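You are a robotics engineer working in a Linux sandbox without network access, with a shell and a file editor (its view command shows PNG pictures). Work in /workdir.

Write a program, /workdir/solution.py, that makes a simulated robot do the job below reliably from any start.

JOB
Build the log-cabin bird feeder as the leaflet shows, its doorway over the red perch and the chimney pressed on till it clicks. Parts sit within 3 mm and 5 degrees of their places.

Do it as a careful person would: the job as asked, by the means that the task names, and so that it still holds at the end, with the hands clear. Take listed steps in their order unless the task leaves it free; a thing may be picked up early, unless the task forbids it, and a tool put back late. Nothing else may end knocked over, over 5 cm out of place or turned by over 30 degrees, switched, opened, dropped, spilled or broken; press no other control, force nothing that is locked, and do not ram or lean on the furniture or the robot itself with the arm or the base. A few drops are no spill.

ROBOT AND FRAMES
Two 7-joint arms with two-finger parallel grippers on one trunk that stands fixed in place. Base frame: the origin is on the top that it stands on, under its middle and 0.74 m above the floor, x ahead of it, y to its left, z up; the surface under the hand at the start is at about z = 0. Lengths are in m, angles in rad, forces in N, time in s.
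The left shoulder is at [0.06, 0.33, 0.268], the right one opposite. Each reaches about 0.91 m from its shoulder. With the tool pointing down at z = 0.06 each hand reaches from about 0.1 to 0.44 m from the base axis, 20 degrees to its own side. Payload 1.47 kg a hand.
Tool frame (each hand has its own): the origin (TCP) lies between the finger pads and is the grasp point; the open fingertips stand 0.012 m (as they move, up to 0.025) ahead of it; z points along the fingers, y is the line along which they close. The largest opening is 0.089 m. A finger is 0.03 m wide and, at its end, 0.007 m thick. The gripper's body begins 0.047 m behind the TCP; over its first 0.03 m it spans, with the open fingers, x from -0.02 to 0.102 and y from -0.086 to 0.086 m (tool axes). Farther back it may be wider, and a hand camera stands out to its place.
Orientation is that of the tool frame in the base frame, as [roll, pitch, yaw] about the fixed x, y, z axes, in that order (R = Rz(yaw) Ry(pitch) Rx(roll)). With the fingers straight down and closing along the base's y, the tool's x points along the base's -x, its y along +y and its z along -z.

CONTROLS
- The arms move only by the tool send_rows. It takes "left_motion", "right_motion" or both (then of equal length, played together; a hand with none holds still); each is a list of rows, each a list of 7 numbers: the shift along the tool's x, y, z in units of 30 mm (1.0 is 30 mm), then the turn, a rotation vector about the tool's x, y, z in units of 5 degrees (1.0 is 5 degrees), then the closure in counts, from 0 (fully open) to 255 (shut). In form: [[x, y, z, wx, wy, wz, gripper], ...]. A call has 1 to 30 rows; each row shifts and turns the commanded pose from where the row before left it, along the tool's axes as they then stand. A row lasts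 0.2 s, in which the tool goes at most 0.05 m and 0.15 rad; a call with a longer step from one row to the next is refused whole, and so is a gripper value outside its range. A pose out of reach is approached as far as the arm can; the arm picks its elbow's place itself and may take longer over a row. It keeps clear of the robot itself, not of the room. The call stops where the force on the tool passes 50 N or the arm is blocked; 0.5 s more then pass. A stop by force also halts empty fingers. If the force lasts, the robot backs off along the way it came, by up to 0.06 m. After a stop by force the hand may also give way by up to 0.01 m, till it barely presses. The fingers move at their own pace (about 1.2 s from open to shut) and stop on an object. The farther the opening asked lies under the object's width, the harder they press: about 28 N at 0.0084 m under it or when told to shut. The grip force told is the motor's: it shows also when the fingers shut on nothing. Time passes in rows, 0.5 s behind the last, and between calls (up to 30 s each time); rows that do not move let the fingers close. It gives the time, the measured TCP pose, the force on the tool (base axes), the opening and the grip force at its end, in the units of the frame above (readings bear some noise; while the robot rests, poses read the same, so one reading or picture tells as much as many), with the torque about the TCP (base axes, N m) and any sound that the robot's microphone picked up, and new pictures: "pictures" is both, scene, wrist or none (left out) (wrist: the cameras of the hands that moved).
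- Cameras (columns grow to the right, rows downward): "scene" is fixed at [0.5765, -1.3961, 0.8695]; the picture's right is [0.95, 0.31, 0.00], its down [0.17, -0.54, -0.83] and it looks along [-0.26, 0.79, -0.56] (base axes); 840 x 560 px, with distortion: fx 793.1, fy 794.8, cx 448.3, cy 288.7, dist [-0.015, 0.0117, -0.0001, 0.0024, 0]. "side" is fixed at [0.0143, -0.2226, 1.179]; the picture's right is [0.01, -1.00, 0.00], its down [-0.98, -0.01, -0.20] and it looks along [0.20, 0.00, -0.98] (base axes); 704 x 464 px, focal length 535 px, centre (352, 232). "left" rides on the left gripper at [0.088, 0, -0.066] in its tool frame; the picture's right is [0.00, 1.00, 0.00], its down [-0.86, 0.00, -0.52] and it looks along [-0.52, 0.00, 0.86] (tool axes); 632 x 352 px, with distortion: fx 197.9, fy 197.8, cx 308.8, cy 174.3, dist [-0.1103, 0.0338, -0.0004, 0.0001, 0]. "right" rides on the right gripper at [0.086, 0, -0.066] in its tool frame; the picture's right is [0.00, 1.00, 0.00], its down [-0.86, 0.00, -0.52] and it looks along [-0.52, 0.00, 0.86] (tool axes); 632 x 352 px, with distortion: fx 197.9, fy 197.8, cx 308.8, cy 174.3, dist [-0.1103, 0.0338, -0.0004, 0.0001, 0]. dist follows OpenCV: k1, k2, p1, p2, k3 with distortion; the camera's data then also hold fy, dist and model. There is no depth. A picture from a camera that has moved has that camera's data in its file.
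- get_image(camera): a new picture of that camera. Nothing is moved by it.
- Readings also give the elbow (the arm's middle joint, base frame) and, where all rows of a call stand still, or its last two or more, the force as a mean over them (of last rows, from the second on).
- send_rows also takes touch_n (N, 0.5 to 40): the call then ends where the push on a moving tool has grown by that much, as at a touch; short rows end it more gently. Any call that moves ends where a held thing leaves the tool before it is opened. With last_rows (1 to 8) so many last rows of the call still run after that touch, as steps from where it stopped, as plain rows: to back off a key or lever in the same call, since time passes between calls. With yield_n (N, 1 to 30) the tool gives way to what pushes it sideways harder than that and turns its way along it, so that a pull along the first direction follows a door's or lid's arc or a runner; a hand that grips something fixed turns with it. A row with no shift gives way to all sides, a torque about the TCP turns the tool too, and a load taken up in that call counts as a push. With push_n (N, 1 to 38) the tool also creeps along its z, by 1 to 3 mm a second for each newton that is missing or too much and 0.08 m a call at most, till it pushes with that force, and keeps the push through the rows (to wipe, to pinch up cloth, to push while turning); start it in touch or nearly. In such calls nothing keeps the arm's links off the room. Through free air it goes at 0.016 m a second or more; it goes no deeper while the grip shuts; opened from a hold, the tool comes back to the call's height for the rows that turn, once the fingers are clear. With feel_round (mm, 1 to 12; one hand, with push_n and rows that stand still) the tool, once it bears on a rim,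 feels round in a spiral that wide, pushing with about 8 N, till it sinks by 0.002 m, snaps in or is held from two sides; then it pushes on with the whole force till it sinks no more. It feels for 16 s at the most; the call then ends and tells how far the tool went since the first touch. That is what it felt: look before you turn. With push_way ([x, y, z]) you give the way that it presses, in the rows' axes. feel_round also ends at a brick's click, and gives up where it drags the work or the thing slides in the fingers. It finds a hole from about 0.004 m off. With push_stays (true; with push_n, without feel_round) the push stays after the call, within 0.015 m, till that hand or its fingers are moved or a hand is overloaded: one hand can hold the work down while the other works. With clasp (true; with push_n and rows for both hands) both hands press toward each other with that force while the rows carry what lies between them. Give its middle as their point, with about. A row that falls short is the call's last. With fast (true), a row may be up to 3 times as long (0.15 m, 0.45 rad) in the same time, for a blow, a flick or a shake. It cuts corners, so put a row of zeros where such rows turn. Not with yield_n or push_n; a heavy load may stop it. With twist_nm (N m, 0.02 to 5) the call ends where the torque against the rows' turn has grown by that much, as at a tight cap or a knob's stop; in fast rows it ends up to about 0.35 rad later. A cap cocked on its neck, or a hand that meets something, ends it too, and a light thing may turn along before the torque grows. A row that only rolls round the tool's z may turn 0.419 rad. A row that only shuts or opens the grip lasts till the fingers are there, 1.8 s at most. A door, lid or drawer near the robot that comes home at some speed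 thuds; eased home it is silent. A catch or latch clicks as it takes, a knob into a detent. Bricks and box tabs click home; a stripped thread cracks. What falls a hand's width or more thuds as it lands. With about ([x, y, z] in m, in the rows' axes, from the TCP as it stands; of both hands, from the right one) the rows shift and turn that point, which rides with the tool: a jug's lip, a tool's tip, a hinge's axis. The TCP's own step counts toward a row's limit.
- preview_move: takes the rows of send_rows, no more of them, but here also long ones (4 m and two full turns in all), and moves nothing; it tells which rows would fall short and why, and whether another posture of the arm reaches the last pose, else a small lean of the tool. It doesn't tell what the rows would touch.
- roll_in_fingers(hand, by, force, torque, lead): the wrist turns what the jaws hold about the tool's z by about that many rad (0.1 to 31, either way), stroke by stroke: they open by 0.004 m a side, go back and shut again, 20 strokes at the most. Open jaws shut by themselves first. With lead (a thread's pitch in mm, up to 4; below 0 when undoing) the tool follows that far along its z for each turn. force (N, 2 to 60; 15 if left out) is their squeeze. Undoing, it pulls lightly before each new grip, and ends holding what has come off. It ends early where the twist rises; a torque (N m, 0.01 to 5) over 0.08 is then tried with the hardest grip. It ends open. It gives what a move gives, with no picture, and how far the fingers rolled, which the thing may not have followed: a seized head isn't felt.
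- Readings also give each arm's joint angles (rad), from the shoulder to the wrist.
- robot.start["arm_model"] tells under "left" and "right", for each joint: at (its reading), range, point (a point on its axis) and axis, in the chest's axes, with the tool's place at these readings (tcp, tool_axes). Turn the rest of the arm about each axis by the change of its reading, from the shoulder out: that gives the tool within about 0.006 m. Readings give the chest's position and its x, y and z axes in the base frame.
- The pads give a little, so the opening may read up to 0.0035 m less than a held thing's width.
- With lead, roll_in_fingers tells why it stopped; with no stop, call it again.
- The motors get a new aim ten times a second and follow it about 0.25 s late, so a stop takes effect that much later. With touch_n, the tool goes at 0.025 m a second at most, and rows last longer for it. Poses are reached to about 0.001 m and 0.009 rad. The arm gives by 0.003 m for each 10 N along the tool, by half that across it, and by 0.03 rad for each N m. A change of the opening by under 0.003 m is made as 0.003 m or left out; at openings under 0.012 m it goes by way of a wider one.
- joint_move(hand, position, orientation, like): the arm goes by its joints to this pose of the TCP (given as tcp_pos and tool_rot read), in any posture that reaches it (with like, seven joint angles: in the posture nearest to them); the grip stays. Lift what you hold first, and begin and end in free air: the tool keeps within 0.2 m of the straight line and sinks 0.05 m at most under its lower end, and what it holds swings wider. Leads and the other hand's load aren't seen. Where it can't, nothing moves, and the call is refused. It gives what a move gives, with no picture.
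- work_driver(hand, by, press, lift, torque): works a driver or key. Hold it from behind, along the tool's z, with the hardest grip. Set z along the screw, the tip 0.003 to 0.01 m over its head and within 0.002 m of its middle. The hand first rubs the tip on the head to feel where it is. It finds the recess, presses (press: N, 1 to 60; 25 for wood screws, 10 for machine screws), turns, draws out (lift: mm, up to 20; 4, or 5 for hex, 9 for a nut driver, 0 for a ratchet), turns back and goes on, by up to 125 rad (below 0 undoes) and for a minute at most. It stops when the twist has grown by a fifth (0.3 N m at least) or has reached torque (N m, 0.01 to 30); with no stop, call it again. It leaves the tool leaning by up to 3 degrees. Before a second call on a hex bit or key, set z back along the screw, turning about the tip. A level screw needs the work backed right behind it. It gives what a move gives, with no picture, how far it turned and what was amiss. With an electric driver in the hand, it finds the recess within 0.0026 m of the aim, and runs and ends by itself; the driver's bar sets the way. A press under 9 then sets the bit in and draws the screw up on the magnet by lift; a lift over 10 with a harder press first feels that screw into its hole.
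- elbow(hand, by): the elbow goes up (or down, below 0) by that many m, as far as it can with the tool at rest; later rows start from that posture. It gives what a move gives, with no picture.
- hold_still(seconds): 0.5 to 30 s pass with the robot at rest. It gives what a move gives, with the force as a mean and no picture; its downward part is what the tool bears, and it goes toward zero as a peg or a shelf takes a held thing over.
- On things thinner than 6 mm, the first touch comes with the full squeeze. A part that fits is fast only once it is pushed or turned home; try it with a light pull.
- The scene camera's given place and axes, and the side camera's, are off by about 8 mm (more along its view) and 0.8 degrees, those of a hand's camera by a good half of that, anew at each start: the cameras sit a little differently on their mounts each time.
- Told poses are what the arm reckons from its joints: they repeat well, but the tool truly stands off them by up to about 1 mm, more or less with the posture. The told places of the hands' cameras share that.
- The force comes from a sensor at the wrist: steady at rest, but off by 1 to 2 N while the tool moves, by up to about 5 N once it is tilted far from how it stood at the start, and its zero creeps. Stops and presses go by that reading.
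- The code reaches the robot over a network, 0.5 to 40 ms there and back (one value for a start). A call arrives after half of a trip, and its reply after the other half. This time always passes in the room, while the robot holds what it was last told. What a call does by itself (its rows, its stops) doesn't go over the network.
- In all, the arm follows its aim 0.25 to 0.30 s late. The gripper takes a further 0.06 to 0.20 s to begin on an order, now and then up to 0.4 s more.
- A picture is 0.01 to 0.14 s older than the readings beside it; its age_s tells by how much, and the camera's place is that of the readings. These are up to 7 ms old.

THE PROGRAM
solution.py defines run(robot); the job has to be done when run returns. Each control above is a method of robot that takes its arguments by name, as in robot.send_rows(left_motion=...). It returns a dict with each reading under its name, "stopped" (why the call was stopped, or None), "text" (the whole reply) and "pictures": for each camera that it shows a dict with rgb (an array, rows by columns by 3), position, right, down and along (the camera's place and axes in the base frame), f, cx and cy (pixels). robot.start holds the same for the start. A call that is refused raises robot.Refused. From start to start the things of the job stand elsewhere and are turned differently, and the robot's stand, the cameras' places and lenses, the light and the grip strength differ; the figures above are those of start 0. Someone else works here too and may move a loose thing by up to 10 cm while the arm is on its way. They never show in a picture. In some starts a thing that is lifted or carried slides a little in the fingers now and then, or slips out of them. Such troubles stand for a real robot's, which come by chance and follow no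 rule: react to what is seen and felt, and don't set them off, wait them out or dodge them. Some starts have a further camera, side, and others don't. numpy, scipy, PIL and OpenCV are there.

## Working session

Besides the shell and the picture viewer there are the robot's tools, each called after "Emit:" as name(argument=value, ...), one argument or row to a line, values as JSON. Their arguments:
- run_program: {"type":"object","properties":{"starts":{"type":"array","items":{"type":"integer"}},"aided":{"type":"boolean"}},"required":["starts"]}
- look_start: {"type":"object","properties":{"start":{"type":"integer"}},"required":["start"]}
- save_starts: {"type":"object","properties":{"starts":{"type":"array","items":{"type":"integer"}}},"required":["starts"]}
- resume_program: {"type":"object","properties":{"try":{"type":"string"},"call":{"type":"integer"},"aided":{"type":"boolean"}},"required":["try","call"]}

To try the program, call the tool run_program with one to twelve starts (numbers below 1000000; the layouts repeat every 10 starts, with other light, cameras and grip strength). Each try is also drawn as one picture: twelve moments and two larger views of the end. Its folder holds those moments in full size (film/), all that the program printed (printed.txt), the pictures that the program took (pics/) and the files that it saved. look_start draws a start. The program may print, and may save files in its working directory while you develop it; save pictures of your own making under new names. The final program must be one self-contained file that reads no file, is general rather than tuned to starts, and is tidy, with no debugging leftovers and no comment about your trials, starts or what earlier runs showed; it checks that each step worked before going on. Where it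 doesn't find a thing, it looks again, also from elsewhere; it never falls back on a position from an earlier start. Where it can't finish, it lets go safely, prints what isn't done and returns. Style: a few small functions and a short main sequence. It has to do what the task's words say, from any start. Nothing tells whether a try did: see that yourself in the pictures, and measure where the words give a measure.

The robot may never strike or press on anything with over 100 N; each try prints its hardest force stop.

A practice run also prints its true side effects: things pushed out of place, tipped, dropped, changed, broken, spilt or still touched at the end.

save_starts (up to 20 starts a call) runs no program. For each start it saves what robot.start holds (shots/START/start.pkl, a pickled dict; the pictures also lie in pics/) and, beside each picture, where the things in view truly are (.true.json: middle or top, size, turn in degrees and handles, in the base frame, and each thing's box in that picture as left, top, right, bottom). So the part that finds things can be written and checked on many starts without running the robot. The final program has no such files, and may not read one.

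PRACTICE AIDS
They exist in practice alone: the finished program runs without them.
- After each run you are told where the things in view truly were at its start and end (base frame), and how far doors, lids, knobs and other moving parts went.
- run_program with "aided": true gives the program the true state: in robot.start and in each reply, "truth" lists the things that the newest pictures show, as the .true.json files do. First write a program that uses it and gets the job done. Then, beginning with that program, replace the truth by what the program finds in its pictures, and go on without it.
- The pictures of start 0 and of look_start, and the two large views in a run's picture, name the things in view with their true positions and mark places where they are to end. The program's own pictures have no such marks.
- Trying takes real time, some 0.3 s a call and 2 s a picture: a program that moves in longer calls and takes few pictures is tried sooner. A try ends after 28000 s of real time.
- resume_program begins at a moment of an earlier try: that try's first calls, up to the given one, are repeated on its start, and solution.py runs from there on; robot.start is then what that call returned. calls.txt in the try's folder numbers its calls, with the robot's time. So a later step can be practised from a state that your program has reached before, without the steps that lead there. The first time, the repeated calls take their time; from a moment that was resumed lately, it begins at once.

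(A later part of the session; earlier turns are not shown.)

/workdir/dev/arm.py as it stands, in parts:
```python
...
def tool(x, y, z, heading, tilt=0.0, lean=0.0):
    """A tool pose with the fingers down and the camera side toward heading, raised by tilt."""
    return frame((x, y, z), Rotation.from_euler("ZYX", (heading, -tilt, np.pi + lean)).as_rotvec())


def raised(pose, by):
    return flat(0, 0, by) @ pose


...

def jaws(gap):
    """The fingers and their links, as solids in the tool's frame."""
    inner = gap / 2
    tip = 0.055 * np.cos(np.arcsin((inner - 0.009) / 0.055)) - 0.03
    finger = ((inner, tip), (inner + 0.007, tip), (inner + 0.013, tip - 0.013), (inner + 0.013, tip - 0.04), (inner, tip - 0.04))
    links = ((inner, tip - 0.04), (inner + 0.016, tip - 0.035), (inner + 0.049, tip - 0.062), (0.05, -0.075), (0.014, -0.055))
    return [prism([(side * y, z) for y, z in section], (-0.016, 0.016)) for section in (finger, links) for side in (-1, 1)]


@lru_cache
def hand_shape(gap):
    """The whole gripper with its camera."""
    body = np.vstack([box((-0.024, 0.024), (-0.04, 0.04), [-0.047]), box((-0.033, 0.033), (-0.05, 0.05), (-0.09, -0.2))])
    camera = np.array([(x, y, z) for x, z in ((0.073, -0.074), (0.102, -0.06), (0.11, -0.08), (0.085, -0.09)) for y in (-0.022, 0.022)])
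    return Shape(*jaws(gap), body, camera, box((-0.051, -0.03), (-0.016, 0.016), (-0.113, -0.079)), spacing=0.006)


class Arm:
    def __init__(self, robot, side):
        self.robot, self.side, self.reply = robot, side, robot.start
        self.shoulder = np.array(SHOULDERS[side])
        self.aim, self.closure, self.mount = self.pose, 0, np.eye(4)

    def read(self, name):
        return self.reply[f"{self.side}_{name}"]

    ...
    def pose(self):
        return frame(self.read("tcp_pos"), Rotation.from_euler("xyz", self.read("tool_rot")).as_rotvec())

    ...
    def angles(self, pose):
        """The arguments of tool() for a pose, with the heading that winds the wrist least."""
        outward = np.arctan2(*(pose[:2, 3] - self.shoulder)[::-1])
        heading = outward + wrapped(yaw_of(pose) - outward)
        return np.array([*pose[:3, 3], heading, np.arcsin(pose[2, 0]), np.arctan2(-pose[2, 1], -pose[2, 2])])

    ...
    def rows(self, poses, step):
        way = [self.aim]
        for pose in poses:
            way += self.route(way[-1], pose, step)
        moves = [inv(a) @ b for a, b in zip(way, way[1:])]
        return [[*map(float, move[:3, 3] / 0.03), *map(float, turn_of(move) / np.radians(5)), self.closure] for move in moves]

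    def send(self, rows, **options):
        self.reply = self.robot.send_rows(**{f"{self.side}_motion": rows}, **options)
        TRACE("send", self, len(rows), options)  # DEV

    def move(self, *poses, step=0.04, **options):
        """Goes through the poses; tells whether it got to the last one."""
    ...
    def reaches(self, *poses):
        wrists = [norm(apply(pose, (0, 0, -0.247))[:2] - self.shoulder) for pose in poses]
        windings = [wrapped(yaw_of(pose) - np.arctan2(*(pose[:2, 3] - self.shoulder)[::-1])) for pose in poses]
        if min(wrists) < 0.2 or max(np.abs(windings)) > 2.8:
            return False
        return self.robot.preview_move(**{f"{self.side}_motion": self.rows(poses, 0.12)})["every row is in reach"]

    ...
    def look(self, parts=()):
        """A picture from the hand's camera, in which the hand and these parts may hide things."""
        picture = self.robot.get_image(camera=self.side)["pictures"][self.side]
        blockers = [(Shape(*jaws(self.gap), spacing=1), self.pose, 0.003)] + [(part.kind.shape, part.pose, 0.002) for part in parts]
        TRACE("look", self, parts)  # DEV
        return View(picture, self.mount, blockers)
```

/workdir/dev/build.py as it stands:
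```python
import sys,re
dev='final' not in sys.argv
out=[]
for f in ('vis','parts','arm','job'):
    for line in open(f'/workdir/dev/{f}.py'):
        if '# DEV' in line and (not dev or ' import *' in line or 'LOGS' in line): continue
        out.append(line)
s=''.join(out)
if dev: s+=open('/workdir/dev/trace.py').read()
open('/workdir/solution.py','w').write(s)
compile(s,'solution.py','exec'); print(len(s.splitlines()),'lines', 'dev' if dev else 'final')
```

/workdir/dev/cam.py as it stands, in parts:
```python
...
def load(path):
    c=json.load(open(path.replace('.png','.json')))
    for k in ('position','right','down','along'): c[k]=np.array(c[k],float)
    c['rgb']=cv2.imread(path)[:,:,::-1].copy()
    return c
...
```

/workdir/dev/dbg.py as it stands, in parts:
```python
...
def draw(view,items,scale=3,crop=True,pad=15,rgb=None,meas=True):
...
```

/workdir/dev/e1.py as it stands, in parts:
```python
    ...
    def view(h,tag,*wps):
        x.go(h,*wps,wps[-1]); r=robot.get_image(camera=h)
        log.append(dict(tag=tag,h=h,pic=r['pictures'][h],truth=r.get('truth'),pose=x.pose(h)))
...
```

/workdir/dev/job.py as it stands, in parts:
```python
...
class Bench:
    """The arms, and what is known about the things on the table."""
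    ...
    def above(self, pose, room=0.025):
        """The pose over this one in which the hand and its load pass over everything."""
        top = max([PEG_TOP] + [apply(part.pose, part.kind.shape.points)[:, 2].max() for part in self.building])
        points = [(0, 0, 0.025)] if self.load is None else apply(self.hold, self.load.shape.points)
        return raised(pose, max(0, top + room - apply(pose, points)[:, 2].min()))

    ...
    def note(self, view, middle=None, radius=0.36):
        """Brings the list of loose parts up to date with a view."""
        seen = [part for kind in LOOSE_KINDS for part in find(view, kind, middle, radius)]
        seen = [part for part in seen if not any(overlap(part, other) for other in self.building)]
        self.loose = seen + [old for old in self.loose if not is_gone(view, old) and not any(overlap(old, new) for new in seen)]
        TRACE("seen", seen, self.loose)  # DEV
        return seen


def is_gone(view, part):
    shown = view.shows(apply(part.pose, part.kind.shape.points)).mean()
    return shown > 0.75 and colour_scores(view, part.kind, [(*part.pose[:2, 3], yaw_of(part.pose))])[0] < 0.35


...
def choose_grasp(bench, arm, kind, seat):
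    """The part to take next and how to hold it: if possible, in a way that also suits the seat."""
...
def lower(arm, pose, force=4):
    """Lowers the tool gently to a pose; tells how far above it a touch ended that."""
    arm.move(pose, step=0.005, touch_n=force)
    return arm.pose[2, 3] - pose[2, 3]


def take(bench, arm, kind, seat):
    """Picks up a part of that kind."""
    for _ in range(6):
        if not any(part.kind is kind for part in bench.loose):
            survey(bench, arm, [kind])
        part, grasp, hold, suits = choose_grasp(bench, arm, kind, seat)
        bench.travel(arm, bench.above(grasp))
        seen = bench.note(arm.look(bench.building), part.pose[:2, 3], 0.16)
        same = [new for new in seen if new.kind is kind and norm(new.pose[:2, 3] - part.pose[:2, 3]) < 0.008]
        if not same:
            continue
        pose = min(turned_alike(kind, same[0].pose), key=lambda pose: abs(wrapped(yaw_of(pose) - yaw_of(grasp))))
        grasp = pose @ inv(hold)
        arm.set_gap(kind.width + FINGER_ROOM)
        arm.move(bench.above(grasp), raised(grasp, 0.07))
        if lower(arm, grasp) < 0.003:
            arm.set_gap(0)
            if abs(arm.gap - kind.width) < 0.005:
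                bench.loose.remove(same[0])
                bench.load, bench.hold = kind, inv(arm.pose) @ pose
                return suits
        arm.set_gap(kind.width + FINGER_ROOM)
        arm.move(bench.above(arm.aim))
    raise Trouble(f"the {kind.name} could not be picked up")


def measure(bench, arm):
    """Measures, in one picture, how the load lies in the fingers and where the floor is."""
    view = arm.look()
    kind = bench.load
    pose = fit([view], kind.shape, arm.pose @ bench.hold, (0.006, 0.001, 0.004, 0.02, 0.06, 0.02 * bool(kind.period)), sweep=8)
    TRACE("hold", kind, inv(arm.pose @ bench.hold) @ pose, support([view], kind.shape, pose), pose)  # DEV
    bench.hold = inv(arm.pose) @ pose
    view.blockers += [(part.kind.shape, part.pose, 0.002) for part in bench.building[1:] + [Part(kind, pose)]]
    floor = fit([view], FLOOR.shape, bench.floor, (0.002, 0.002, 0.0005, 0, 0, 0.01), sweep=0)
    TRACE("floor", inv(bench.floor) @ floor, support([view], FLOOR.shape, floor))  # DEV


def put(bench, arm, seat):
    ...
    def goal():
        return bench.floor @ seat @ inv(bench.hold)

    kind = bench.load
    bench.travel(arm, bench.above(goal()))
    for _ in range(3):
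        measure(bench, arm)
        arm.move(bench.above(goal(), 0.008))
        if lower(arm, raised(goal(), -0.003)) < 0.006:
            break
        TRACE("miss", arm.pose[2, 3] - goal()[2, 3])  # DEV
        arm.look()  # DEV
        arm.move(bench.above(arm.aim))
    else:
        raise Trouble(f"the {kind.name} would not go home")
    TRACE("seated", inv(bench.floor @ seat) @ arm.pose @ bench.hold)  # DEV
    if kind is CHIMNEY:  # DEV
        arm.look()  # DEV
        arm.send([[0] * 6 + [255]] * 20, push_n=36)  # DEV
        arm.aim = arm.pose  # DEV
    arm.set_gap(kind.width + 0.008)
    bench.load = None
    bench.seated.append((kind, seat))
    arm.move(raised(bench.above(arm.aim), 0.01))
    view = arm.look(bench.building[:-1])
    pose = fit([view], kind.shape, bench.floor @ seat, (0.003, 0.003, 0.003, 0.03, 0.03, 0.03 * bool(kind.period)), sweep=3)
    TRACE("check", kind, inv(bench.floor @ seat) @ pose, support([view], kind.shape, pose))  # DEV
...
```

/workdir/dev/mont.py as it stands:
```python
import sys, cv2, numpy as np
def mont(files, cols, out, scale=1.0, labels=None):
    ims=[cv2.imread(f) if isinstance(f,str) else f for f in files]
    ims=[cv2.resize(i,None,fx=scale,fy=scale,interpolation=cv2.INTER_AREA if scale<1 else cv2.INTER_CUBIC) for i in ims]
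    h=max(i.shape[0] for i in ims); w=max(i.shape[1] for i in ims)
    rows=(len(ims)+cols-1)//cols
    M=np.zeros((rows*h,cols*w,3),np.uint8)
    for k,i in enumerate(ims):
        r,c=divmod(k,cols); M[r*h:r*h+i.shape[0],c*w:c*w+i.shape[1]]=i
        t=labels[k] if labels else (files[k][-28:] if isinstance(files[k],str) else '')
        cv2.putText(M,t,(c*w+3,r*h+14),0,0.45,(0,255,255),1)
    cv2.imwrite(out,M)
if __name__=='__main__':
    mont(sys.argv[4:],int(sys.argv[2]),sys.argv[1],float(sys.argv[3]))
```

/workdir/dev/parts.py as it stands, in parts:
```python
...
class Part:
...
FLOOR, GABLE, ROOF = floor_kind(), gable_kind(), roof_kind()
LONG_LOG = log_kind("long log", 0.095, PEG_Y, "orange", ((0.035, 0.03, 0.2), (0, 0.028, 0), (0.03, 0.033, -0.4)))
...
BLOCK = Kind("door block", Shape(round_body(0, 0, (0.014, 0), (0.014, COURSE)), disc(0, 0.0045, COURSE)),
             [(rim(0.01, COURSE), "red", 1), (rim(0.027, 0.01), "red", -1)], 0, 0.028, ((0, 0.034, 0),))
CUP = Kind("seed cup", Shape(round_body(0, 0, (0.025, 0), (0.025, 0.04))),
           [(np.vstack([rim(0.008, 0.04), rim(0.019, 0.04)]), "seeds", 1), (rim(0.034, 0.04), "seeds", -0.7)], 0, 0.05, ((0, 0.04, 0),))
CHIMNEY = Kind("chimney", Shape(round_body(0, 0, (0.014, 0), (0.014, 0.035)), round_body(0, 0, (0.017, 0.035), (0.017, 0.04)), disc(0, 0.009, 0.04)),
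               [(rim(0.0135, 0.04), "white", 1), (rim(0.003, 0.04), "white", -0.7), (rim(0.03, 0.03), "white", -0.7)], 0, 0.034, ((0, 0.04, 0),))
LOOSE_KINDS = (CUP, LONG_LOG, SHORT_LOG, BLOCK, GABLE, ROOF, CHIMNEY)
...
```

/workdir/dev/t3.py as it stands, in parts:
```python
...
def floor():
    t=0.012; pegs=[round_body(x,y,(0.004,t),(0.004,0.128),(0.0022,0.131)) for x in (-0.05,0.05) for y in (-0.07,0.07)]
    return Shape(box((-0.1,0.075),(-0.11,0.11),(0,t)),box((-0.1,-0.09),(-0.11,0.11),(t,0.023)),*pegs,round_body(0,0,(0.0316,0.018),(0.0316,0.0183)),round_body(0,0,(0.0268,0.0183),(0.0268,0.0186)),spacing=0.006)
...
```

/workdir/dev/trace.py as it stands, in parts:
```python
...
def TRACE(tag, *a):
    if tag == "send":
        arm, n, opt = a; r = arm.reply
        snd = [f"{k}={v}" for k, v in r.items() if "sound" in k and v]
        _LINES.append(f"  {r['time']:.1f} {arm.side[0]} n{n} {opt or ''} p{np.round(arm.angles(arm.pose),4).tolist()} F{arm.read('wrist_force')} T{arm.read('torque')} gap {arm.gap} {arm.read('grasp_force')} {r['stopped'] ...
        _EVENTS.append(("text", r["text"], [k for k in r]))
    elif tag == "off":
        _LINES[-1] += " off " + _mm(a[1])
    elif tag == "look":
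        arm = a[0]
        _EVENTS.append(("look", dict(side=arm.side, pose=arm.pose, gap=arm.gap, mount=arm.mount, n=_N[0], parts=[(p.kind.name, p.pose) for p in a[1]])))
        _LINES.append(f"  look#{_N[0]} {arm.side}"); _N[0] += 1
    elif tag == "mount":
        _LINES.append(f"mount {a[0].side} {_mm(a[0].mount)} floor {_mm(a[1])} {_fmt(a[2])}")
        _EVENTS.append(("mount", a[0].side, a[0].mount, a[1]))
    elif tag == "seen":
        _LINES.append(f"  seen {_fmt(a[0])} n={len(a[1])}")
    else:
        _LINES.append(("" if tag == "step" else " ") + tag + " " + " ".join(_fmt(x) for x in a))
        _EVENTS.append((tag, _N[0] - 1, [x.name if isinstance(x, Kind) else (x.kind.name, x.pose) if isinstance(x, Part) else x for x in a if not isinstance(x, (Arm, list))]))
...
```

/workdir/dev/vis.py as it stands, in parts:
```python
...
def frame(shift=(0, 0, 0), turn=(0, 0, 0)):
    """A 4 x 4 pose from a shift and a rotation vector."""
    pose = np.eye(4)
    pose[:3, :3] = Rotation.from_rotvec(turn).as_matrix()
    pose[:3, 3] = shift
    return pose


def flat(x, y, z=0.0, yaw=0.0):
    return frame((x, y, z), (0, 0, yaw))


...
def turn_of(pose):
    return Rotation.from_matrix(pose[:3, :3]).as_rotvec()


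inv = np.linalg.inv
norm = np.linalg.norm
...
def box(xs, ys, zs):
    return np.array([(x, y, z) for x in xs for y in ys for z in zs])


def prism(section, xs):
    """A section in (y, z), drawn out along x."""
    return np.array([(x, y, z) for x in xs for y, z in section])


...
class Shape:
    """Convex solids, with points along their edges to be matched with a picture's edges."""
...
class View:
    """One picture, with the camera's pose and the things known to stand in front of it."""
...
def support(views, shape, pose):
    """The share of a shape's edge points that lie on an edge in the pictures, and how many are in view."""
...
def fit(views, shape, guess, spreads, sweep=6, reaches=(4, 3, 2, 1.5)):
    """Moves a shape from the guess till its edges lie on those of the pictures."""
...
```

```bash
cd /workdir; grep -v '^  [0-9]\|look#' runs/009_start0/log.txt | cut -c1-420; grep '^  [0-9]' runs/009_start0/log.txt | tail -4 | cut -c1-220
```

```text
mount left [0.2, 7.2, -6.3] [0.0, -0.4, -0.3] floor [304.9, -260.0, 0.0] [0.0, 0.0, -0.0] [0.8678 2496]
  seen [seed cup(331,219,0,0) long log(274,59,0,6) long log(252,7,0,178) long log(271,125,0,2) door block(201,207,0,0) door block(258,220,0,0) chimney(498,172,0,0)] n=7
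  seen [seed cup(332,216,0,0) long log(251,-108,0,5) long log(271,123,0,2) long log(274,58,0,6) long log(252,5,0,-1) long log(275,-49,0,177) door block(257,219,0,0) door block(201,206,0,0)] n=9
mount right [-2.8, 1.0, 1.5] [0.4, -0.1, -0.0] floor [304.8, -260.2, 0.0] [0.0, 0.0, 0.0] [0.8216 2561]
  seen [short log(160,-651,0,80) short log(245,-485,0,98) short log(167,-482,0,72) short log(232,-680,0,85) gable(461,-722,0,15) gable(383,-662,0,-0) roof(380,-495,0,92)] n=15
  seen [short log(245,-484,0,97) short log(167,-482,0,72) gable(383,-662,0,-0) roof(380,-497,0,93)] n=14
step seed cup [0.0, 0.0, 12.0] [-0.0, -0.0, -90.0]
  47.9 r n13  p[0.3052, -0.2395, 0.1898, 1.274, 0.098, -0.0016] F[0.1, -0.1, -0.1] T[0.01, 0.02, 0.0] gap 0.0888 0.0   off [0.6, 0.1, 0.3] [-0.1, -0.1, -0.2]
  54.3 r n26  p[0.289, -0.6208, 0.2794, -1.573, 0.199, -0.0016] F[0.0, -0.1, 0.1] T[0.01, 0.01, 0.0] gap 0.0888 0.1   off [0.7, 1.0, 0.7] [-0.1, -0.1, 0.1]
  58.8 r n6  p[0.2894, -0.4698, 0.2803, -1.573, 0.202, -0.0016] F[0.2, -0.3, 0.2] T[0.05, 0.03, 0.0] gap 0.0888 0.3   off [-0.1, 0.6, -0.3] [-0.1, 0.1, 0.1]
  64.4 r n8  p[0.1999, -0.65, 0.2795, -1.571, -0.004, 0.0036] F[0.1, -0.4, -0.1] T[0.06, 0.02, 0.0] gap 0.0888 0.1   off [0.0, 0.1, 0.5] [0.2, -0.2, 0.0]
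```

```bash
cd /workdir; tail -5 runs/009_start0/calls.txt; grep -c preview runs/009_start0/calls.txt; cd dev; python3 - <<'EOF'
from job import *
import pickle
class R: 
    start=pickle.load(open('../shots/0/start.pkl','rb'))
    def preview_move(s,**k): return {'every row is in reach':True}
b=Bench(R()); b.floor=flat(.305,-.26); b.loose=[Part(CUP,flat(.331,.218)),Part(BLOCK,flat(.256,.221)),Part(LONG_LOG,flat(.27,.124))]
arm=b.arms['left']; print(arm.angles(arm.pose))
r=choose_grasp(b,arm,CUP,b.floor@flat(0,0,.012,-np.pi/2)); print(r[1].round(3),r[3])
print(len(arm.rows([b.above(r[1]),r[1]],0.12)))
EOF
grep -n "PRE" ../runs/00[3-6]*/printed.txt | head -5 | cut -c1-400; grep -rn "every row" ../runs/00[3-6]*/printed.txt | head -3 | cut -c1-400
```

```text
44 64.7 s preview_move
45 64.7 s preview_move
46 64.7 s preview_move
47 64.7 s preview_move
48 64.7 s preview_move
15
[ 4.59700000e-01 -5.31000000e-02  2.53500000e-01 -3.14218531e+00
 -2.67146515e-17  5.92653590e-04]
[[ 0.383 -0.924 -0.     0.331]
 [-0.924 -0.383 -0.     0.218]
 [ 0.     0.    -1.     0.04 ]
 [ 0.     0.     0.     1.   ]] True
8
../runs/004_start2/printed.txt:13:PRE right (0.25, -0.26, 0.04, 1.5707963267948966) every row is in reach
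../runs/004_start2/printed.txt:14:PRE right (0.22, -0.26, 0.04, 1.5707963267948966) every row is in reach
../runs/004_start2/printed.txt:15:PRE right (0.25, -0.26, 0.04, -1.5707963267948966) every row is in reach
../runs/004_start2/printed.txt:16:PRE right (0.3, -0.33, 0.04, 0) every row is in reach
../runs/004_start2/printed.txt:17:PRE right (0.162, -0.416, 0.025, -1.8) right hand would fall short: row 2, 3 (row 2: the arm would meet the robot's body; short by 0.038 m and 0.332 rad; no clear posture reaches the last pose from here; it does with the tool turned by [0.052, 0.262, 0.0] rad about the base axes)
../runs/004_start2/printed.txt:13:PRE right (0.25, -0.26, 0.04, 1.5707963267948966) every row is in reach
../runs/004_start2/printed.txt:14:PRE right (0.22, -0.26, 0.04, 1.5707963267948966) every row is in reach
../runs/004_start2/printed.txt:15:PRE right (0.25, -0.26, 0.04, -1.5707963267948966) every row is in reach
```

```bash
cd /workdir; python3 - <<'EOF'
p='/workdir/dev/arm.py'; s=open(p).read()
s=s.replace('''return self.robot.preview_move(**{f"{self.side}_motion": self.rows(poses, 0.12)})["every row is in reach"]''','''return "fall short" not in self.robot.preview_move(**{f"{self.side}_motion": self.rows(poses, 0.12)})["text"]''').replace('min(wrists) < 0.2','min(wrists) < 0.19')
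open(p,'w').write(s)
p='/workdir/dev/job.py'; s=open(p).read()
s=s.replace("not is_gone(view, old)","not is_gone(view, old)").replace('''    return shown > 0.75 and colour''','''    near = norm(part.pose[:2, 3] - view.pose[:2, 3]) < 0.2
    return near and shown > 0.75 and colour''')
open(p,'w').write(s)
EOF
python3 dev/build.py
```

```text
822 lines dev
```

Emit:
run_program(
  starts=[0],
)

```text
start 0: the program ran to its end; ended at 104 s after 56 calls; force stops 0; side effects: bf cup is still touched; picture: runs/010_start0/film.png
truly, at the start (base frame, m): long log middle [0.25, -0.108, 0.01], turned 5.0 degrees; long log middle [0.273, -0.049, 0.01], turned -2.0 degrees; long log middle [0.251, 0.007, 0.01], turned -2.0 degrees; long log middle [0.273, 0.059, 0.01], turned 6.0 degrees; long log middle [0.27, 0.124, 0.01], turned 2.0 degrees; short log middle [0.166, -0.48, 0.01], turned -108.0 degrees; short log middle [0.244, -0.483, 0.01], turned -83.0 degrees; short log middle [0.159, -0.65, 0.01], turned -101.0 degrees; short log middle [0.234, -0.679, 0.01], turned -92.0 degrees; door block middle [0.199, 0.208, 0.01], turned -84.0 degrees; feeder gable middle [0.383, -0.661, 0.035], turned -90.0 degrees; door block middle [0.256, 0.221, 0.01], turned -97.0 degrees; feeder gable middle [0.46, -0.722, 0.035], turned -75.0 degrees; seed cup middle [0.331, 0.218, 0.02], turned -71.0 degrees; feeder roof middle [0.379, -0.496, 0.047], turned -88.0 degrees; feeder chimney middle [0.497, 0.172, 0.02], turned -170.0 degrees
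truly, at the end (base frame, m): long log middle [0.25, -0.108, 0.01], turned 5.0 degrees; long log middle [0.273, -0.049, 0.01], turned -2.0 degrees; long log middle [0.251, 0.007, 0.01], turned -2.0 degrees; long log middle [0.273, 0.059, 0.01], turned 6.0 degrees; long log middle [0.27, 0.124, 0.01], turned 2.0 degrees; short log middle [0.166, -0.48, 0.01], turned -108.0 degrees; short log middle [0.244, -0.483, 0.01], turned -83.0 degrees; short log middle [0.159, -0.65, 0.01], turned -101.0 degrees; short log middle [0.234, -0.679, 0.01], turned -92.0 degrees; door block middle [0.199, 0.208, 0.01], turned -84.0 degrees; feeder gable middle [0.383, -0.661, 0.035], turned -90.0 degrees; door block middle [0.256, 0.221, 0.01], turned -97.0 degrees; feeder gable middle [0.46, -0.722, 0.035], turned -75.0 degrees; seed cup middle [0.305, -0.259, 0.176], turned -94.0 degrees; feeder roof middle [0.379, -0.496, 0.047], turned -88.0 degrees; feeder chimney middle [0.497, 0.172, 0.02], turned -170.0 degrees
Not done: the seed cup would not go home
cpu 13 looks 22
```

```bash
cd /workdir; sed -n '/^step/,$p' runs/010_start0/log.txt | cut -c1-260 | head -40; python3 -c "
import pickle
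E=pickle.load(open('runs/010_start0/events.pkl','rb'))
T=[e for e in E if e[0]=='text']; print(T[-2][1]); print(T[-2][2])"; ls runs/010_start0/pics/*left.png | tail -7 | head -3 | xargs python3 dev/mont.py v/a.png 2 1
```

```text
step seed cup [0.0, 0.0, 12.0] [-0.0, -0.0, -90.0]
 grasp seed cup(332,216,0,0) [331.8, 216.3, 40.0] [149.7, -100.0, -0.0] 0.4861 True 0.0148 0.0131
  65.8 l n6  p[0.3315, 0.2165, 0.1817, -1.176, 0.002, -0.0036] F[-0.2, -0.2, 0.2] T[0.03, -0.03, 0.01] gap 0.0888 0.1   off [-0.3, 0.2, 0.3] [-0.2, 0.1, -0.1]
  look#15 left
  seen [seed cup(332,216,0,0) long log(271,125,0,2) door block(257,221,0,0) door block(201,208,0,0)] n=16
  68.1 l n1  p[0.3313, 0.2164, 0.1819, -1.176, 0.002, -0.0016] F[-0.1, -0.2, 0.0] T[0.02, -0.02, 0.01] gap 0.062 0.1  
  69.2 l n3  p[0.3316, 0.216, 0.11, -1.176, -0.006, 0.0016] F[-0.2, -0.1, 0.1] T[0.01, -0.03, 0.01] gap 0.062 0.0   off [0.0, 0.2, 0.0] [0.1, -0.3, -0.1]
  72.8 l n15 {'touch_n': 4} p[0.3322, 0.2162, 0.0394, -1.176, -0.004, 0.0036] F[-0.6, 0.1, 0.2] T[0.01, -0.09, 0.0] gap 0.062 0.0   off [0.1, -0.4, 0.6] [0.2, -0.2, -0.1]
  74.7 l n1  p[0.3323, 0.2161, 0.0398, -1.178, -0.002, 0.0016] F[-0.2, -0.2, 0.2] T[0.04, -0.02, 0.0] gap 0.05 27.2  
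  78.8 l n17  p[0.3053, -0.2594, 0.1976, -1.572, 0.005, -0.0006] F[-0.3, -0.2, -0.8] T[0.02, -0.05, 0.0] gap 0.05 27.2   off [-0.9, 0.1, -0.8] [-0.1, 0.4, -0.1]
  look#16 left
 hold seed cup [-1.5, 0.2, 3.8] [-0.2, 1.0, -0.0] [0.7111 45] [305.0, -258.0, 161.5] [0.2, 0.7, -90.1]
 floor [-0.1, 0.9, -0.5] [0.0, 0.0, 0.1] [0.9254 389]
  79.7 l n1  p[0.306, -0.2608, 0.1776, -1.571, 0.014, 0.0036] F[0.0, -0.3, -0.2] T[0.05, -0.01, 0.0] gap 0.05 27.4   off [-0.3, -1.0, -1.5] [-0.1, -0.1, -0.1]
  85.5 l n27 {'touch_n': 4} p[0.3057, -0.2614, 0.0554, -1.571, 0.014, 0.0016] F[-0.5, -0.3, 0.6] T[0.07, 0.02, 0.0] gap 0.0496 27.6 stopped in row 27 (left hand): the force on the tool changed by as much as was asked; the commanded pose now lies on the row's l
 miss 0.0073
  look#17 left
  86.9 l n4  p[0.3053, -0.2597, 0.193, -1.573, 0.014, 0.0056] F[-0.3, 0.2, -1.0] T[-0.02, -0.06, 0.02] gap 0.0496 27.6   off [-1.7, 0.4, 0.1] [0.2, 0.0, 0.1]
  look#18 left
 hold seed cup [-1.1, -0.3, -2.2] [-0.8, 0.3, 0.0] [0.7391 46] [304.9, -257.5, 154.7] [-0.3, 0.8, -90.1]
 floor [-0.8, 1.5, -0.8] [0.0, 0.0, 0.1] [0.9208 379]
  87.8 l n1  p[0.3053, -0.2615, 0.179, -1.573, 0.026, 0.0196] F[0.2, -0.5, -0.4] T[0.08, 0.01, 0.01] gap 0.0496 27.1   off [-0.6, -0.5, -0.7] [0.1, 0.3, -0.0]
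  93.6 l n27 {'touch_n': 4} p[0.305, -0.2613, 0.0568, -1.574, 0.021, 0.0246] F[-0.3, -0.3, -0.6] T[0.06, -0.04, 0.01] gap 0.0496 27.2 stopped in row 27 (left hand): the force on the tool changed by as much as was asked; the commanded pose now lies on the row's
 miss 0.0065
  look#19 left
  95.2 l n4  p[0.3059, -0.2616, 0.1956, -1.574, 0.017, 0.0246] F[-0.3, -0.3, -0.5] T[0.05, -0.04, 0.01] gap 0.0496 27.4   off [0.3, -0.9, -0.1] [-0.0, -0.2, 0.0]
  look#20 left
 hold seed cup [-0.2, -0.2, 0.3] [-0.1, -0.1, -0.0] [0.7826 46] [306.1, -259.3, 157.6] [0.2, -0.2, -90.2]
 floor [0.0, 1.6, -0.3] [0.0, 0.0, 0.1] [0.9286 378]
  96.2 l n1  p[0.305, -0.2632, 0.1787, -1.574, 0.016, 0.0136] F[-0.3, -0.6, -0.6] T[0.1, -0.05, 0.01] gap 0.0496 27.7   off [0.8, -0.1, -0.7] [-0.4, -0.1, 0.0]
  102.0 l n27 {'touch_n': 4} p[0.3054, -0.2615, 0.0577, -1.574, 0.01, 0.0206] F[-1.0, 0.6, 0.0] T[0.07, -0.06, 0.02] gap 0.0496 27.5 stopped in row 27 (left hand): the force on the tool changed by as much as was asked; the commanded pose now lies on the row's 
 miss 0.0077
  look#21 left
  103.5 l n4  p[0.3049, -0.2608, 0.1954, -1.574, 0.014, 0.0206] F[-0.1, -0.4, -0.7] T[0.06, -0.03, 0.0] gap 0.0496 26.8   off [-0.7, 0.5, -0.2] [-0.0, 0.2, -0.0]
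time: 102.0
left_tcp_pos: [0.3054, -0.2615, 0.0577]
left_tool_rot: [-3.121, -0.01, -1.574]
left_wrist_force: [-1.0, 0.6, 0.0]
left_torque: [0.07, -0.06, 0.02]
left_finger_gap: 0.0496
left_grasp_force: 27.5
left_joint angles: [1.665, 0.888, -0.681, 1.428, 0.592, 1.018, -0.712]
left_elbow: [0.069, 0.0751, 0.4209]
right_tcp_pos: [0.1995, -0.65, 0.28]
right_tool_rot: [3.14, -0.003, -1.573]
right_wrist_force: [0.1, -0.1, 0.1]
right_torque: [0.02, 0.02, 0.0]
right_finger_gap: 0.0888
right_grasp_force: 0.0
right_joint angles: [-1.299, -0.443, 0.119, 2.314, 0.051, 1.265, 0.367]
right_elbow: [0.045, -0.252, 0.5551]
left joints allow a turn about the tool's z of: [2.967, -3.491]
chest position: [0.0, 0.0001, 0.268]
chest axes: [[1.0, 0.0, 0.0], [0.0, 1.0, 0.0], [0.0, 0.0, 1.0]]
stopped in row 27 (left hand): the force on the tool changed by as much as was asked; the commanded pose now lies on the row's line, as far along as the tool got
['stopped', 'text', 'time', 'left_tcp_pos', 'left_tool_rot', 'left_wrist_force', 'left_torque', 'left_finger_gap', 'left_grasp_force', 'left_joint angles', 'left_elbow', 'right_tcp_pos', 'right_tool_rot', 'right_wrist_force', 'right_torque', 'right_finger_gap', 'right_grasp_force', 'right_joint angles', 'right_elbow', "left joints allow a turn about the tool's z of", 'chest position', 'chest axes', 'stopped in row 27 (left hand)', 'pictures']
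```

View /workdir/v/a.png

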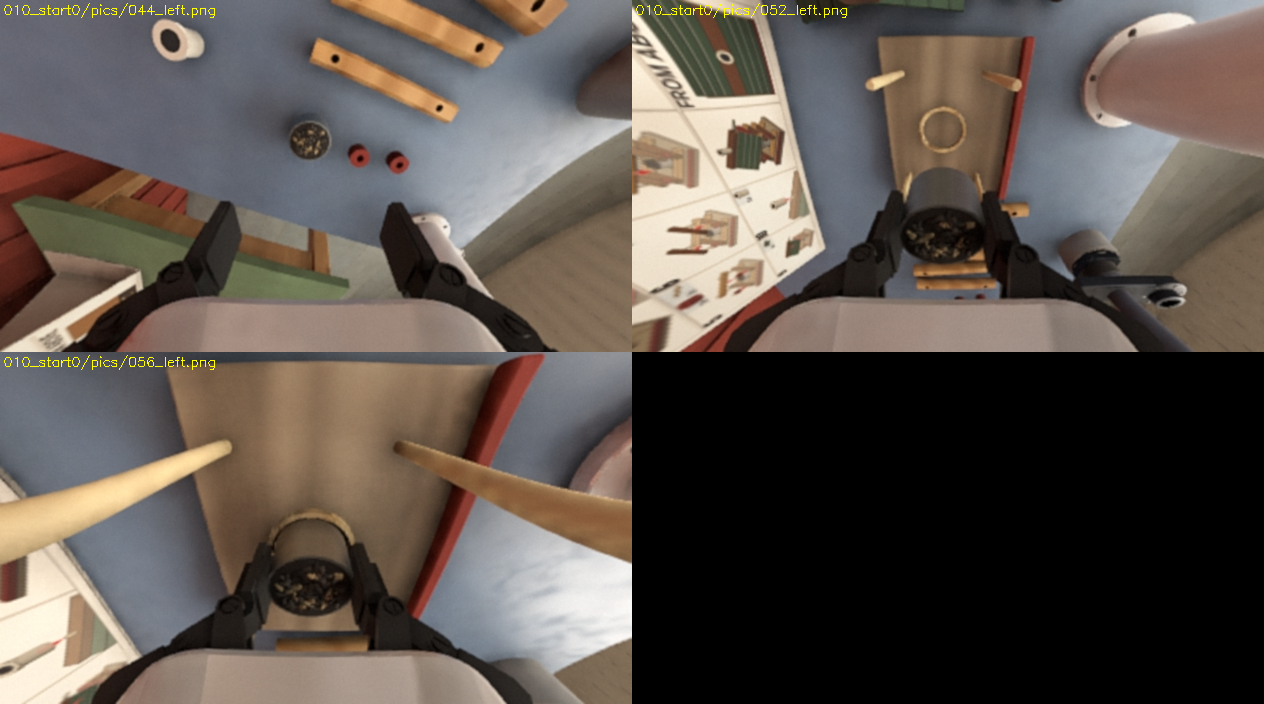

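```bash
cd /workdir; ls runs/010_start0/pics/*left.png | tail -6; ls runs/010_start0/film; python3 - <<'EOF'
import cv2,glob,sys
sys.path.insert(0,'dev')
from mont import mont
F=sorted(glob.glob('runs/010_start0/pics/*left.png'))[-6:]
ims=[cv2.resize(cv2.imread(f)[140:290,240:390],None,fx=3,fy=3,interpolation=cv2.INTER_CUBIC) for f in F[1::2]]
mont(ims,3,'v/a.png',1,['']*3)
EOF
```

```text
runs/010_start0/pics/052_left.png
runs/010_start0/pics/056_left.png
runs/010_start0/pics/058_left.png
runs/010_start0/pics/062_left.png
runs/010_start0/pics/064_left.png
runs/010_start0/pics/068_left.png
00_0s.png
01_8s.png
02_20s.png
03_27s.png
04_34s.png
05_43s.png
06_64s.png
07_69s.png
08_75s.png
09_86s.png
10_102s.png
11_104s.png
```

View /workdir/v/a.png

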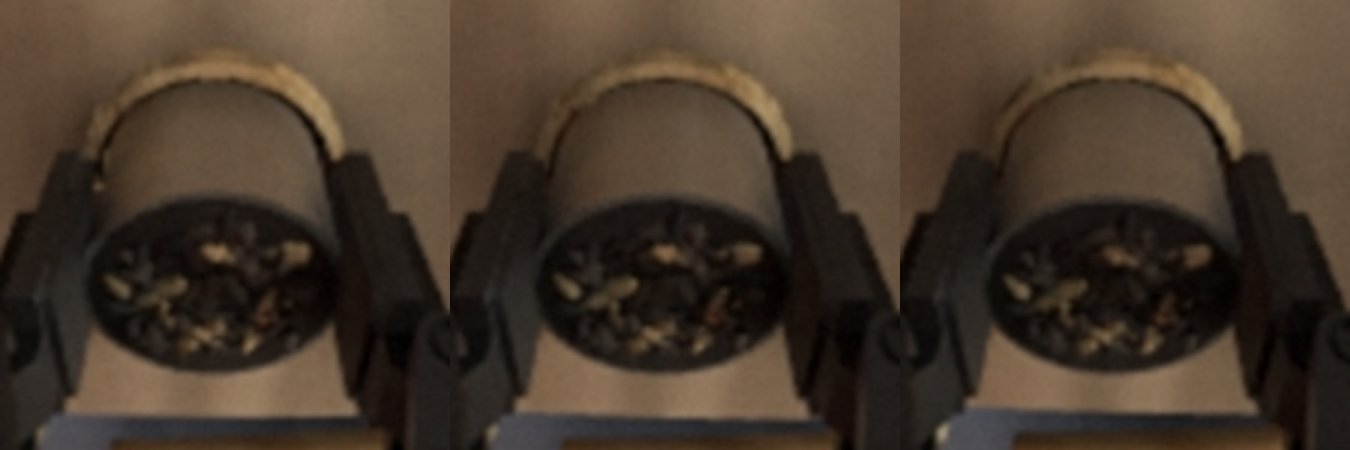

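```bash
cd /workdir; cat > dev/load.py <<'EOF'
from dbg import *
from job import *
import pickle,glob,json
KINDS={k.name:k for k in LOOSE_KINDS+(FLOOR,)}
class Run:
    def __init__(s,name):
        s.d=glob.glob(f'/workdir/runs/{name}*')[0]; s.E=pickle.load(open(s.d+'/events.pkl','rb'))
        s.looks=[e[1] for e in s.E if e[0]=='look']
        s.files=[f for f in sorted(glob.glob(s.d+'/pics/*.png'),key=lambda f:int(f.split('/')[-1].split('_')[0])) if '/000_' not in f]
        s.files=s.files[-len(s.looks):]
        s.mount={e[1]:e[2] for e in s.E if e[0]=='mount'}; s.floor={e[1]:e[3] for e in s.E if e[0]=='mount'}
    def pic(s,n):
        p=json.load(open(s.files[n][:-3]+'json')); p['rgb']=cv2.imread(s.files[n])[:,:,::-1]; return p
    def view(s,n,parts=True):
        L=s.looks[n]
        b=[(hiding_hand(round(L['gap'],3)),L['pose'],0.003)]+([(KINDS[k].shape,P,0.002) for k,P in L['parts']] if parts else [])
        return View(s.pic(n),s.mount.get(L['side'],np.eye(4)),b)
    def ev(s,tag): return [e[1:] for e in s.E if e[0]==tag]
def mm(P): return f"{np.round(P[:3,3]*1000,1).tolist()} {np.round(np.degrees(turn_of(P)),1).tolist()}"
EOF
python3 - <<'EOF'
p='/workdir/dev/arm.py'; s=open(p).read()
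a=s.index('def jaws(gap)'); b=s.index('class Arm:')
s=s[:a]+'''def gripper(gap):
    """The fingers, their links and the body, as solids in the tool's frame."""
    inner = gap / 2
    tip = 0.055 * np.cos(np.arcsin((inner - 0.009) / 0.055)) - 0.03
    finger = ((inner, tip), (inner + 0.007, tip), (inner + 0.013, tip - 0.013), (inner + 0.013, tip - 0.04), (inner, tip - 0.04))
    links = ((inner, tip - 0.04), (inner + 0.016, tip - 0.035), (inner + 0.049, tip - 0.062), (0.05, -0.075), (0.014, -0.055))
    jaws = [prism([(side * y, z) for y, z in section], (-0.016, 0.016)) for section in (finger, links) for side in (-1, 1)]
    return *jaws, np.vstack([box((-0.024, 0.024), (-0.04, 0.04), [-0.047]), box((-0.033, 0.033), (-0.05, 0.05), (-0.09, -0.2))])


@lru_cache
def hiding_hand(gap):
    """What the hand's own camera can't see through."""
    return Shape(*gripper(gap), spacing=1)


@lru_cache
def whole_hand(gap):
    camera = np.array([(x, y, z) for x, z in ((0.073, -0.074), (0.102, -0.06), (0.11, -0.08), (0.085, -0.09)) for y in (-0.022, 0.022)])
    return Shape(*gripper(gap), camera, box((-0.051, -0.03), (-0.016, 0.016), (-0.113, -0.079)), spacing=0.006)


'''+s[b:]
s=s.replace('Shape(*jaws(self.gap), spacing=1)','hiding_hand(round(self.gap, 3))')
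open(p,'w').write(s)
p='/workdir/dev/job.py'; s=open(p).read(); s=s.replace('hand_shape(','whole_hand('); open(p,'w').write(s)
EOF
cd dev; cat > t7.py <<'EOF'
from load import *
r=Run('010_start0'); print(r.pic(16).keys())
out=[]
for n in range(16,22):
    v=r.view(n); T=r.looks[n]['pose']; g=T@inv(tool(0,0,0.04,0))
    P=fit([v],CUP.shape,g,(0.003,0.001,0.0005,0.005,0.005,0),sweep=3)
    v.blockers.append((CUP.shape,P,0.002))
    F=fit([v],FLOOR.shape,r.floor['left'],(0.003,0.003,0.003,0.005,0.005,0.01),sweep=3)
    v.blockers.pop()
    print(n,'cup in hand',mm(inv(g)@P),'floor',mm(F),'cup in floor',mm(inv(F)@P),support([v],FLOOR.shape,F))
    if n in(16,17): out.append(draw(v,[(FLOOR.shape,F),(CUP.shape,P)],4,crop=False)[(100 if n==16 else 130)*4:(100 if n==16 else 130)*4+720,220*4:400*4])
mont(out,2,'../v/a.png',1,['']*9)
EOF
python3 t7.py
```

```text
dict_keys(['position', 'right', 'down', 'along', 'f', 'cx', 'cy', 'fy', 'dist', 'model', 'age_s', 'rgb'])
16 cup in hand [-3.4, -0.2, 0.2] [0.0, -0.1, 0.0] floor [304.8, -259.2, -0.8] [0.0, -0.1, -0.1] cup in floor [0.5, 3.1, 158.6] [-0.4, -0.2, -90.0] (np.float64(0.875), 424)
17 cup in hand [-2.3, 0.0, -0.3] [-0.0, -0.1, 0.0] floor [304.5, -259.0, 1.2] [0.1, 0.0, -0.1] cup in floor [1.3, -0.6, 13.9] [-0.6, -0.8, -89.9] (np.float64(0.7226277372262774), 274)
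18 cup in hand [-3.4, -0.5, 0.1] [-0.0, 0.1, -0.0] floor [304.1, -258.7, -1.3] [-0.1, -0.1, -0.0] cup in floor [1.3, 1.6, 154.3] [-0.4, -0.7, -90.1] (np.float64(0.8615751789976134), 419)
19 cup in hand [-2.2, -0.1, -0.5] [-0.0, -0.1, -0.0] floor [304.3, -258.1, 0.8] [0.0, 0.1, 0.0] cup in floor [1.5, -1.8, 15.5] [0.1, -2.2, -90.2] (np.float64(0.7137681159420289), 276)
20 cup in hand [-3.7, -0.6, -0.0] [0.0, -0.0, 0.0] floor [304.9, -258.5, -0.5] [0.0, -0.1, 0.0] cup in floor [1.7, -0.0, 156.0] [0.3, -1.9, -90.2] (np.float64(0.8693586698337292), 421)
21 cup in hand [-1.7, -0.5, -0.4] [0.0, -0.0, -0.0] floor [304.2, -258.1, 0.9] [0.0, 0.1, 0.0] cup in floor [1.5, -2.0, 16.3] [0.5, -1.5, -90.2] (np.float64(0.7491039426523297), 279)
```

View /workdir/v/a.png

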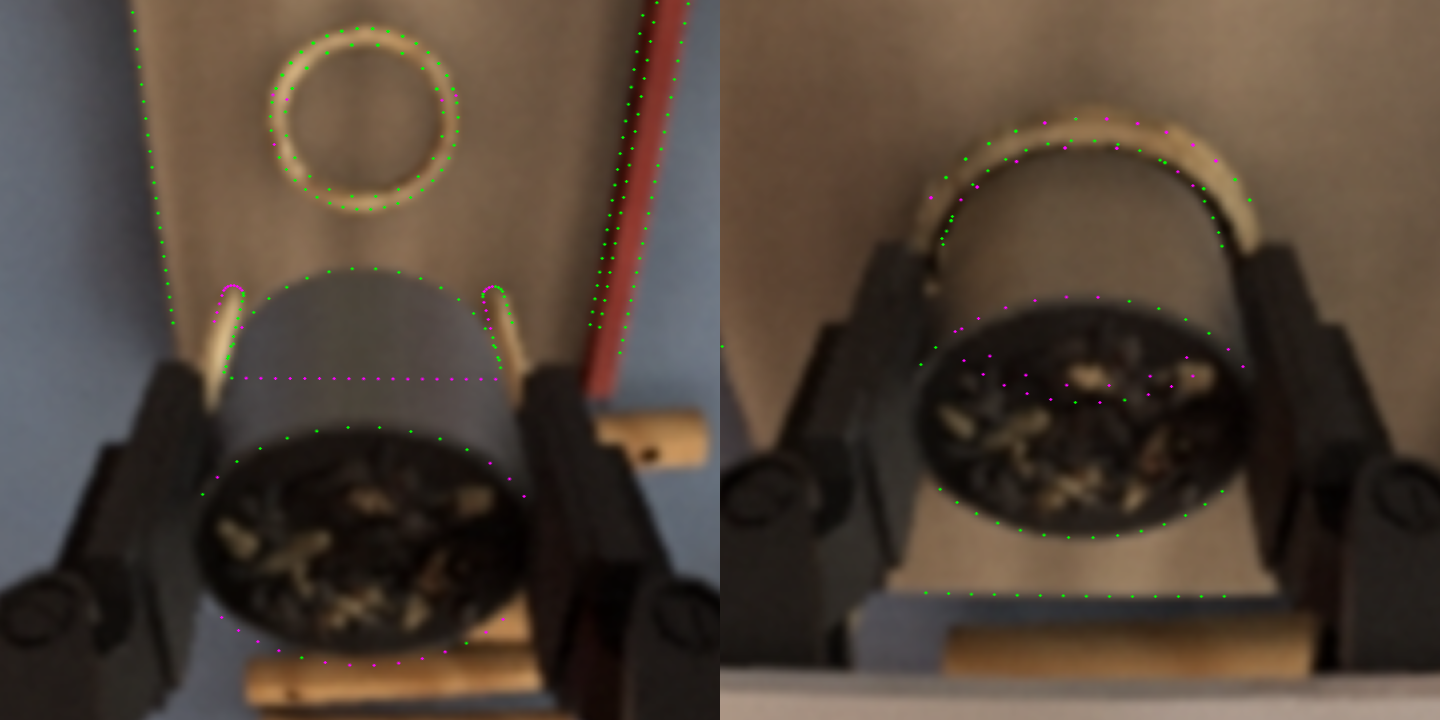

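```bash
cd /workdir; python3 - <<'EOF'
p='/workdir/dev/job.py'; s=open(p).read()
s=s.replace('''    arm.move(pose, step=0.005, touch_n=force)
    return arm.pose[2, 3] - pose[2, 3]''','''    if not arm.move(pose, step=0.005, touch_n=force):
        arm.aim = raised(pose, arm.pose[2, 3] - pose[2, 3])
    return arm.pose[2, 3] - pose[2, 3]''')
s=s.replace('''                bench.load, bench.hold = kind, inv(arm.pose) @ pose
''','''                bench.load, bench.hold = kind, inv(arm.pose) @ pose
                view = arm.look(bench.building)
                near = fit([view], kind.shape, pose, (0.003, 0.003, 0, 0, 0, 0.03 * bool(kind.period)), sweep=3)
                TRACE("near", kind, inv(pose) @ near, support([view], kind.shape, near), near)  # DEV
                bench.hold = inv(arm.pose) @ near
''')
s=s.replace('''(0.006, 0.001, 0.004, 0.02, 0.06, 0.02 * bool(kind.period)), sweep=8)''','''(0.002, 0.001, 0.0003, 0.005, 0.01, 0.01 * bool(kind.period)), sweep=3)''')
s=s.replace('''    TRACE("floor", inv(bench.floor) @ floor, support([view], FLOOR.shape, floor))  # DEV
''','''    TRACE("floor", inv(bench.floor) @ floor, support([view], FLOOR.shape, floor))  # DEV
    return floor
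''').replace("(0.002, 0.002, 0.0005, 0, 0, 0.01)","(0.001, 0.001, 0, 0, 0, 0.005)")
s=s.replace('''        return bench.floor @ seat @ inv(bench.hold)

    kind = bench.load''','''        return floor @ seat @ inv(bench.hold)

    kind, floor = bench.load, bench.floor''').replace("        measure(bench, arm)\n","        floor = measure(bench, arm)\n")
s=s.replace('''        arm.look()  # DEV
        arm.move(bench.above(arm.aim))
''','''        arm.look()  # DEV
        if kind in (CUP, CHIMNEY):
            arm.send([[0] * 6 + [255]] * 5, push_n=8, feel_round=4)
            arm.aim = arm.pose
            if arm.pose[2, 3] - goal()[2, 3] < 0.002 or kind is CHIMNEY:
                break
        arm.move(bench.above(arm.aim))
''')
s=s.replace("if lower(arm, raised(goal(), -0.003)) < 0.006:","if lower(arm, raised(goal(), -0.003)) < (0.01 if kind in (BLOCK, ROOF, GABLE) else 0.006):")
open(p,'w').write(s)
p='/workdir/dev/trace.py'; s=open(p).read()
s=s.replace("""snd = [f"{k}={v}" for k, v in r.items() if "sound" in k and v]""","""snd = [l for l in r["text"].splitlines() if not l.startswith(("left", "right", "time", "chest", "stopped"))]""")
s=s.replace("{r['stopped'] or ''}","{(r['stopped'] or '').replace('the force on the tool changed by as much as was asked; the commanded pose now lies on the row','TOUCH').replace('s line, as far along as the tool got','')}")
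open(p,'w').write(s)
EOF
python3 dev/build.py
```

```text
838 lines dev
```

Emit:
run_program(
  starts=[0],
)

```text
start 0: the program ran to its end; ended at 149 s after 66 calls; force stops 0; side effects: bf cup is still touched; picture: runs/011_start0/film.png
truly, at the start (base frame, m): long log middle [0.25, -0.108, 0.01], turned 5.0 degrees; long log middle [0.273, -0.049, 0.01], turned -2.0 degrees; long log middle [0.251, 0.007, 0.01], turned -2.0 degrees; long log middle [0.273, 0.059, 0.01], turned 6.0 degrees; long log middle [0.27, 0.124, 0.01], turned 2.0 degrees; short log middle [0.166, -0.48, 0.01], turned -108.0 degrees; short log middle [0.244, -0.483, 0.01], turned -83.0 degrees; short log middle [0.159, -0.65, 0.01], turned -101.0 degrees; short log middle [0.234, -0.679, 0.01], turned -92.0 degrees; door block middle [0.199, 0.208, 0.01], turned -84.0 degrees; feeder gable middle [0.383, -0.661, 0.035], turned -90.0 degrees; door block middle [0.256, 0.221, 0.01], turned -97.0 degrees; feeder gable middle [0.46, -0.722, 0.035], turned -75.0 degrees; seed cup middle [0.331, 0.218, 0.02], turned -71.0 degrees; feeder roof middle [0.379, -0.496, 0.047], turned -88.0 degrees; feeder chimney middle [0.497, 0.172, 0.02], turned -170.0 degrees
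truly, at the end (base frame, m): long log middle [0.25, -0.108, 0.01], turned 5.0 degrees; long log middle [0.273, -0.049, 0.01], turned -2.0 degrees; long log middle [0.251, 0.007, 0.01], turned -2.0 degrees; long log middle [0.273, 0.059, 0.01], turned 6.0 degrees; long log middle [0.27, 0.124, 0.01], turned 2.0 degrees; short log middle [0.166, -0.48, 0.01], turned -108.0 degrees; short log middle [0.244, -0.483, 0.01], turned -83.0 degrees; short log middle [0.159, -0.65, 0.01], turned -101.0 degrees; short log middle [0.234, -0.679, 0.01], turned -92.0 degrees; door block middle [0.199, 0.208, 0.01], turned -84.0 degrees; feeder gable middle [0.383, -0.661, 0.035], turned -90.0 degrees; door block middle [0.256, 0.221, 0.01], turned -97.0 degrees; feeder gable middle [0.46, -0.722, 0.035], turned -75.0 degrees; seed cup middle [0.312, -0.257, 0.175], turned -97.0 degrees; feeder roof middle [0.379, -0.496, 0.047], turned -88.0 degrees; feeder chimney middle [0.497, 0.172, 0.02], turned -170.0 degrees
Not done: the seed cup would not go home
cpu 17 looks 25
```

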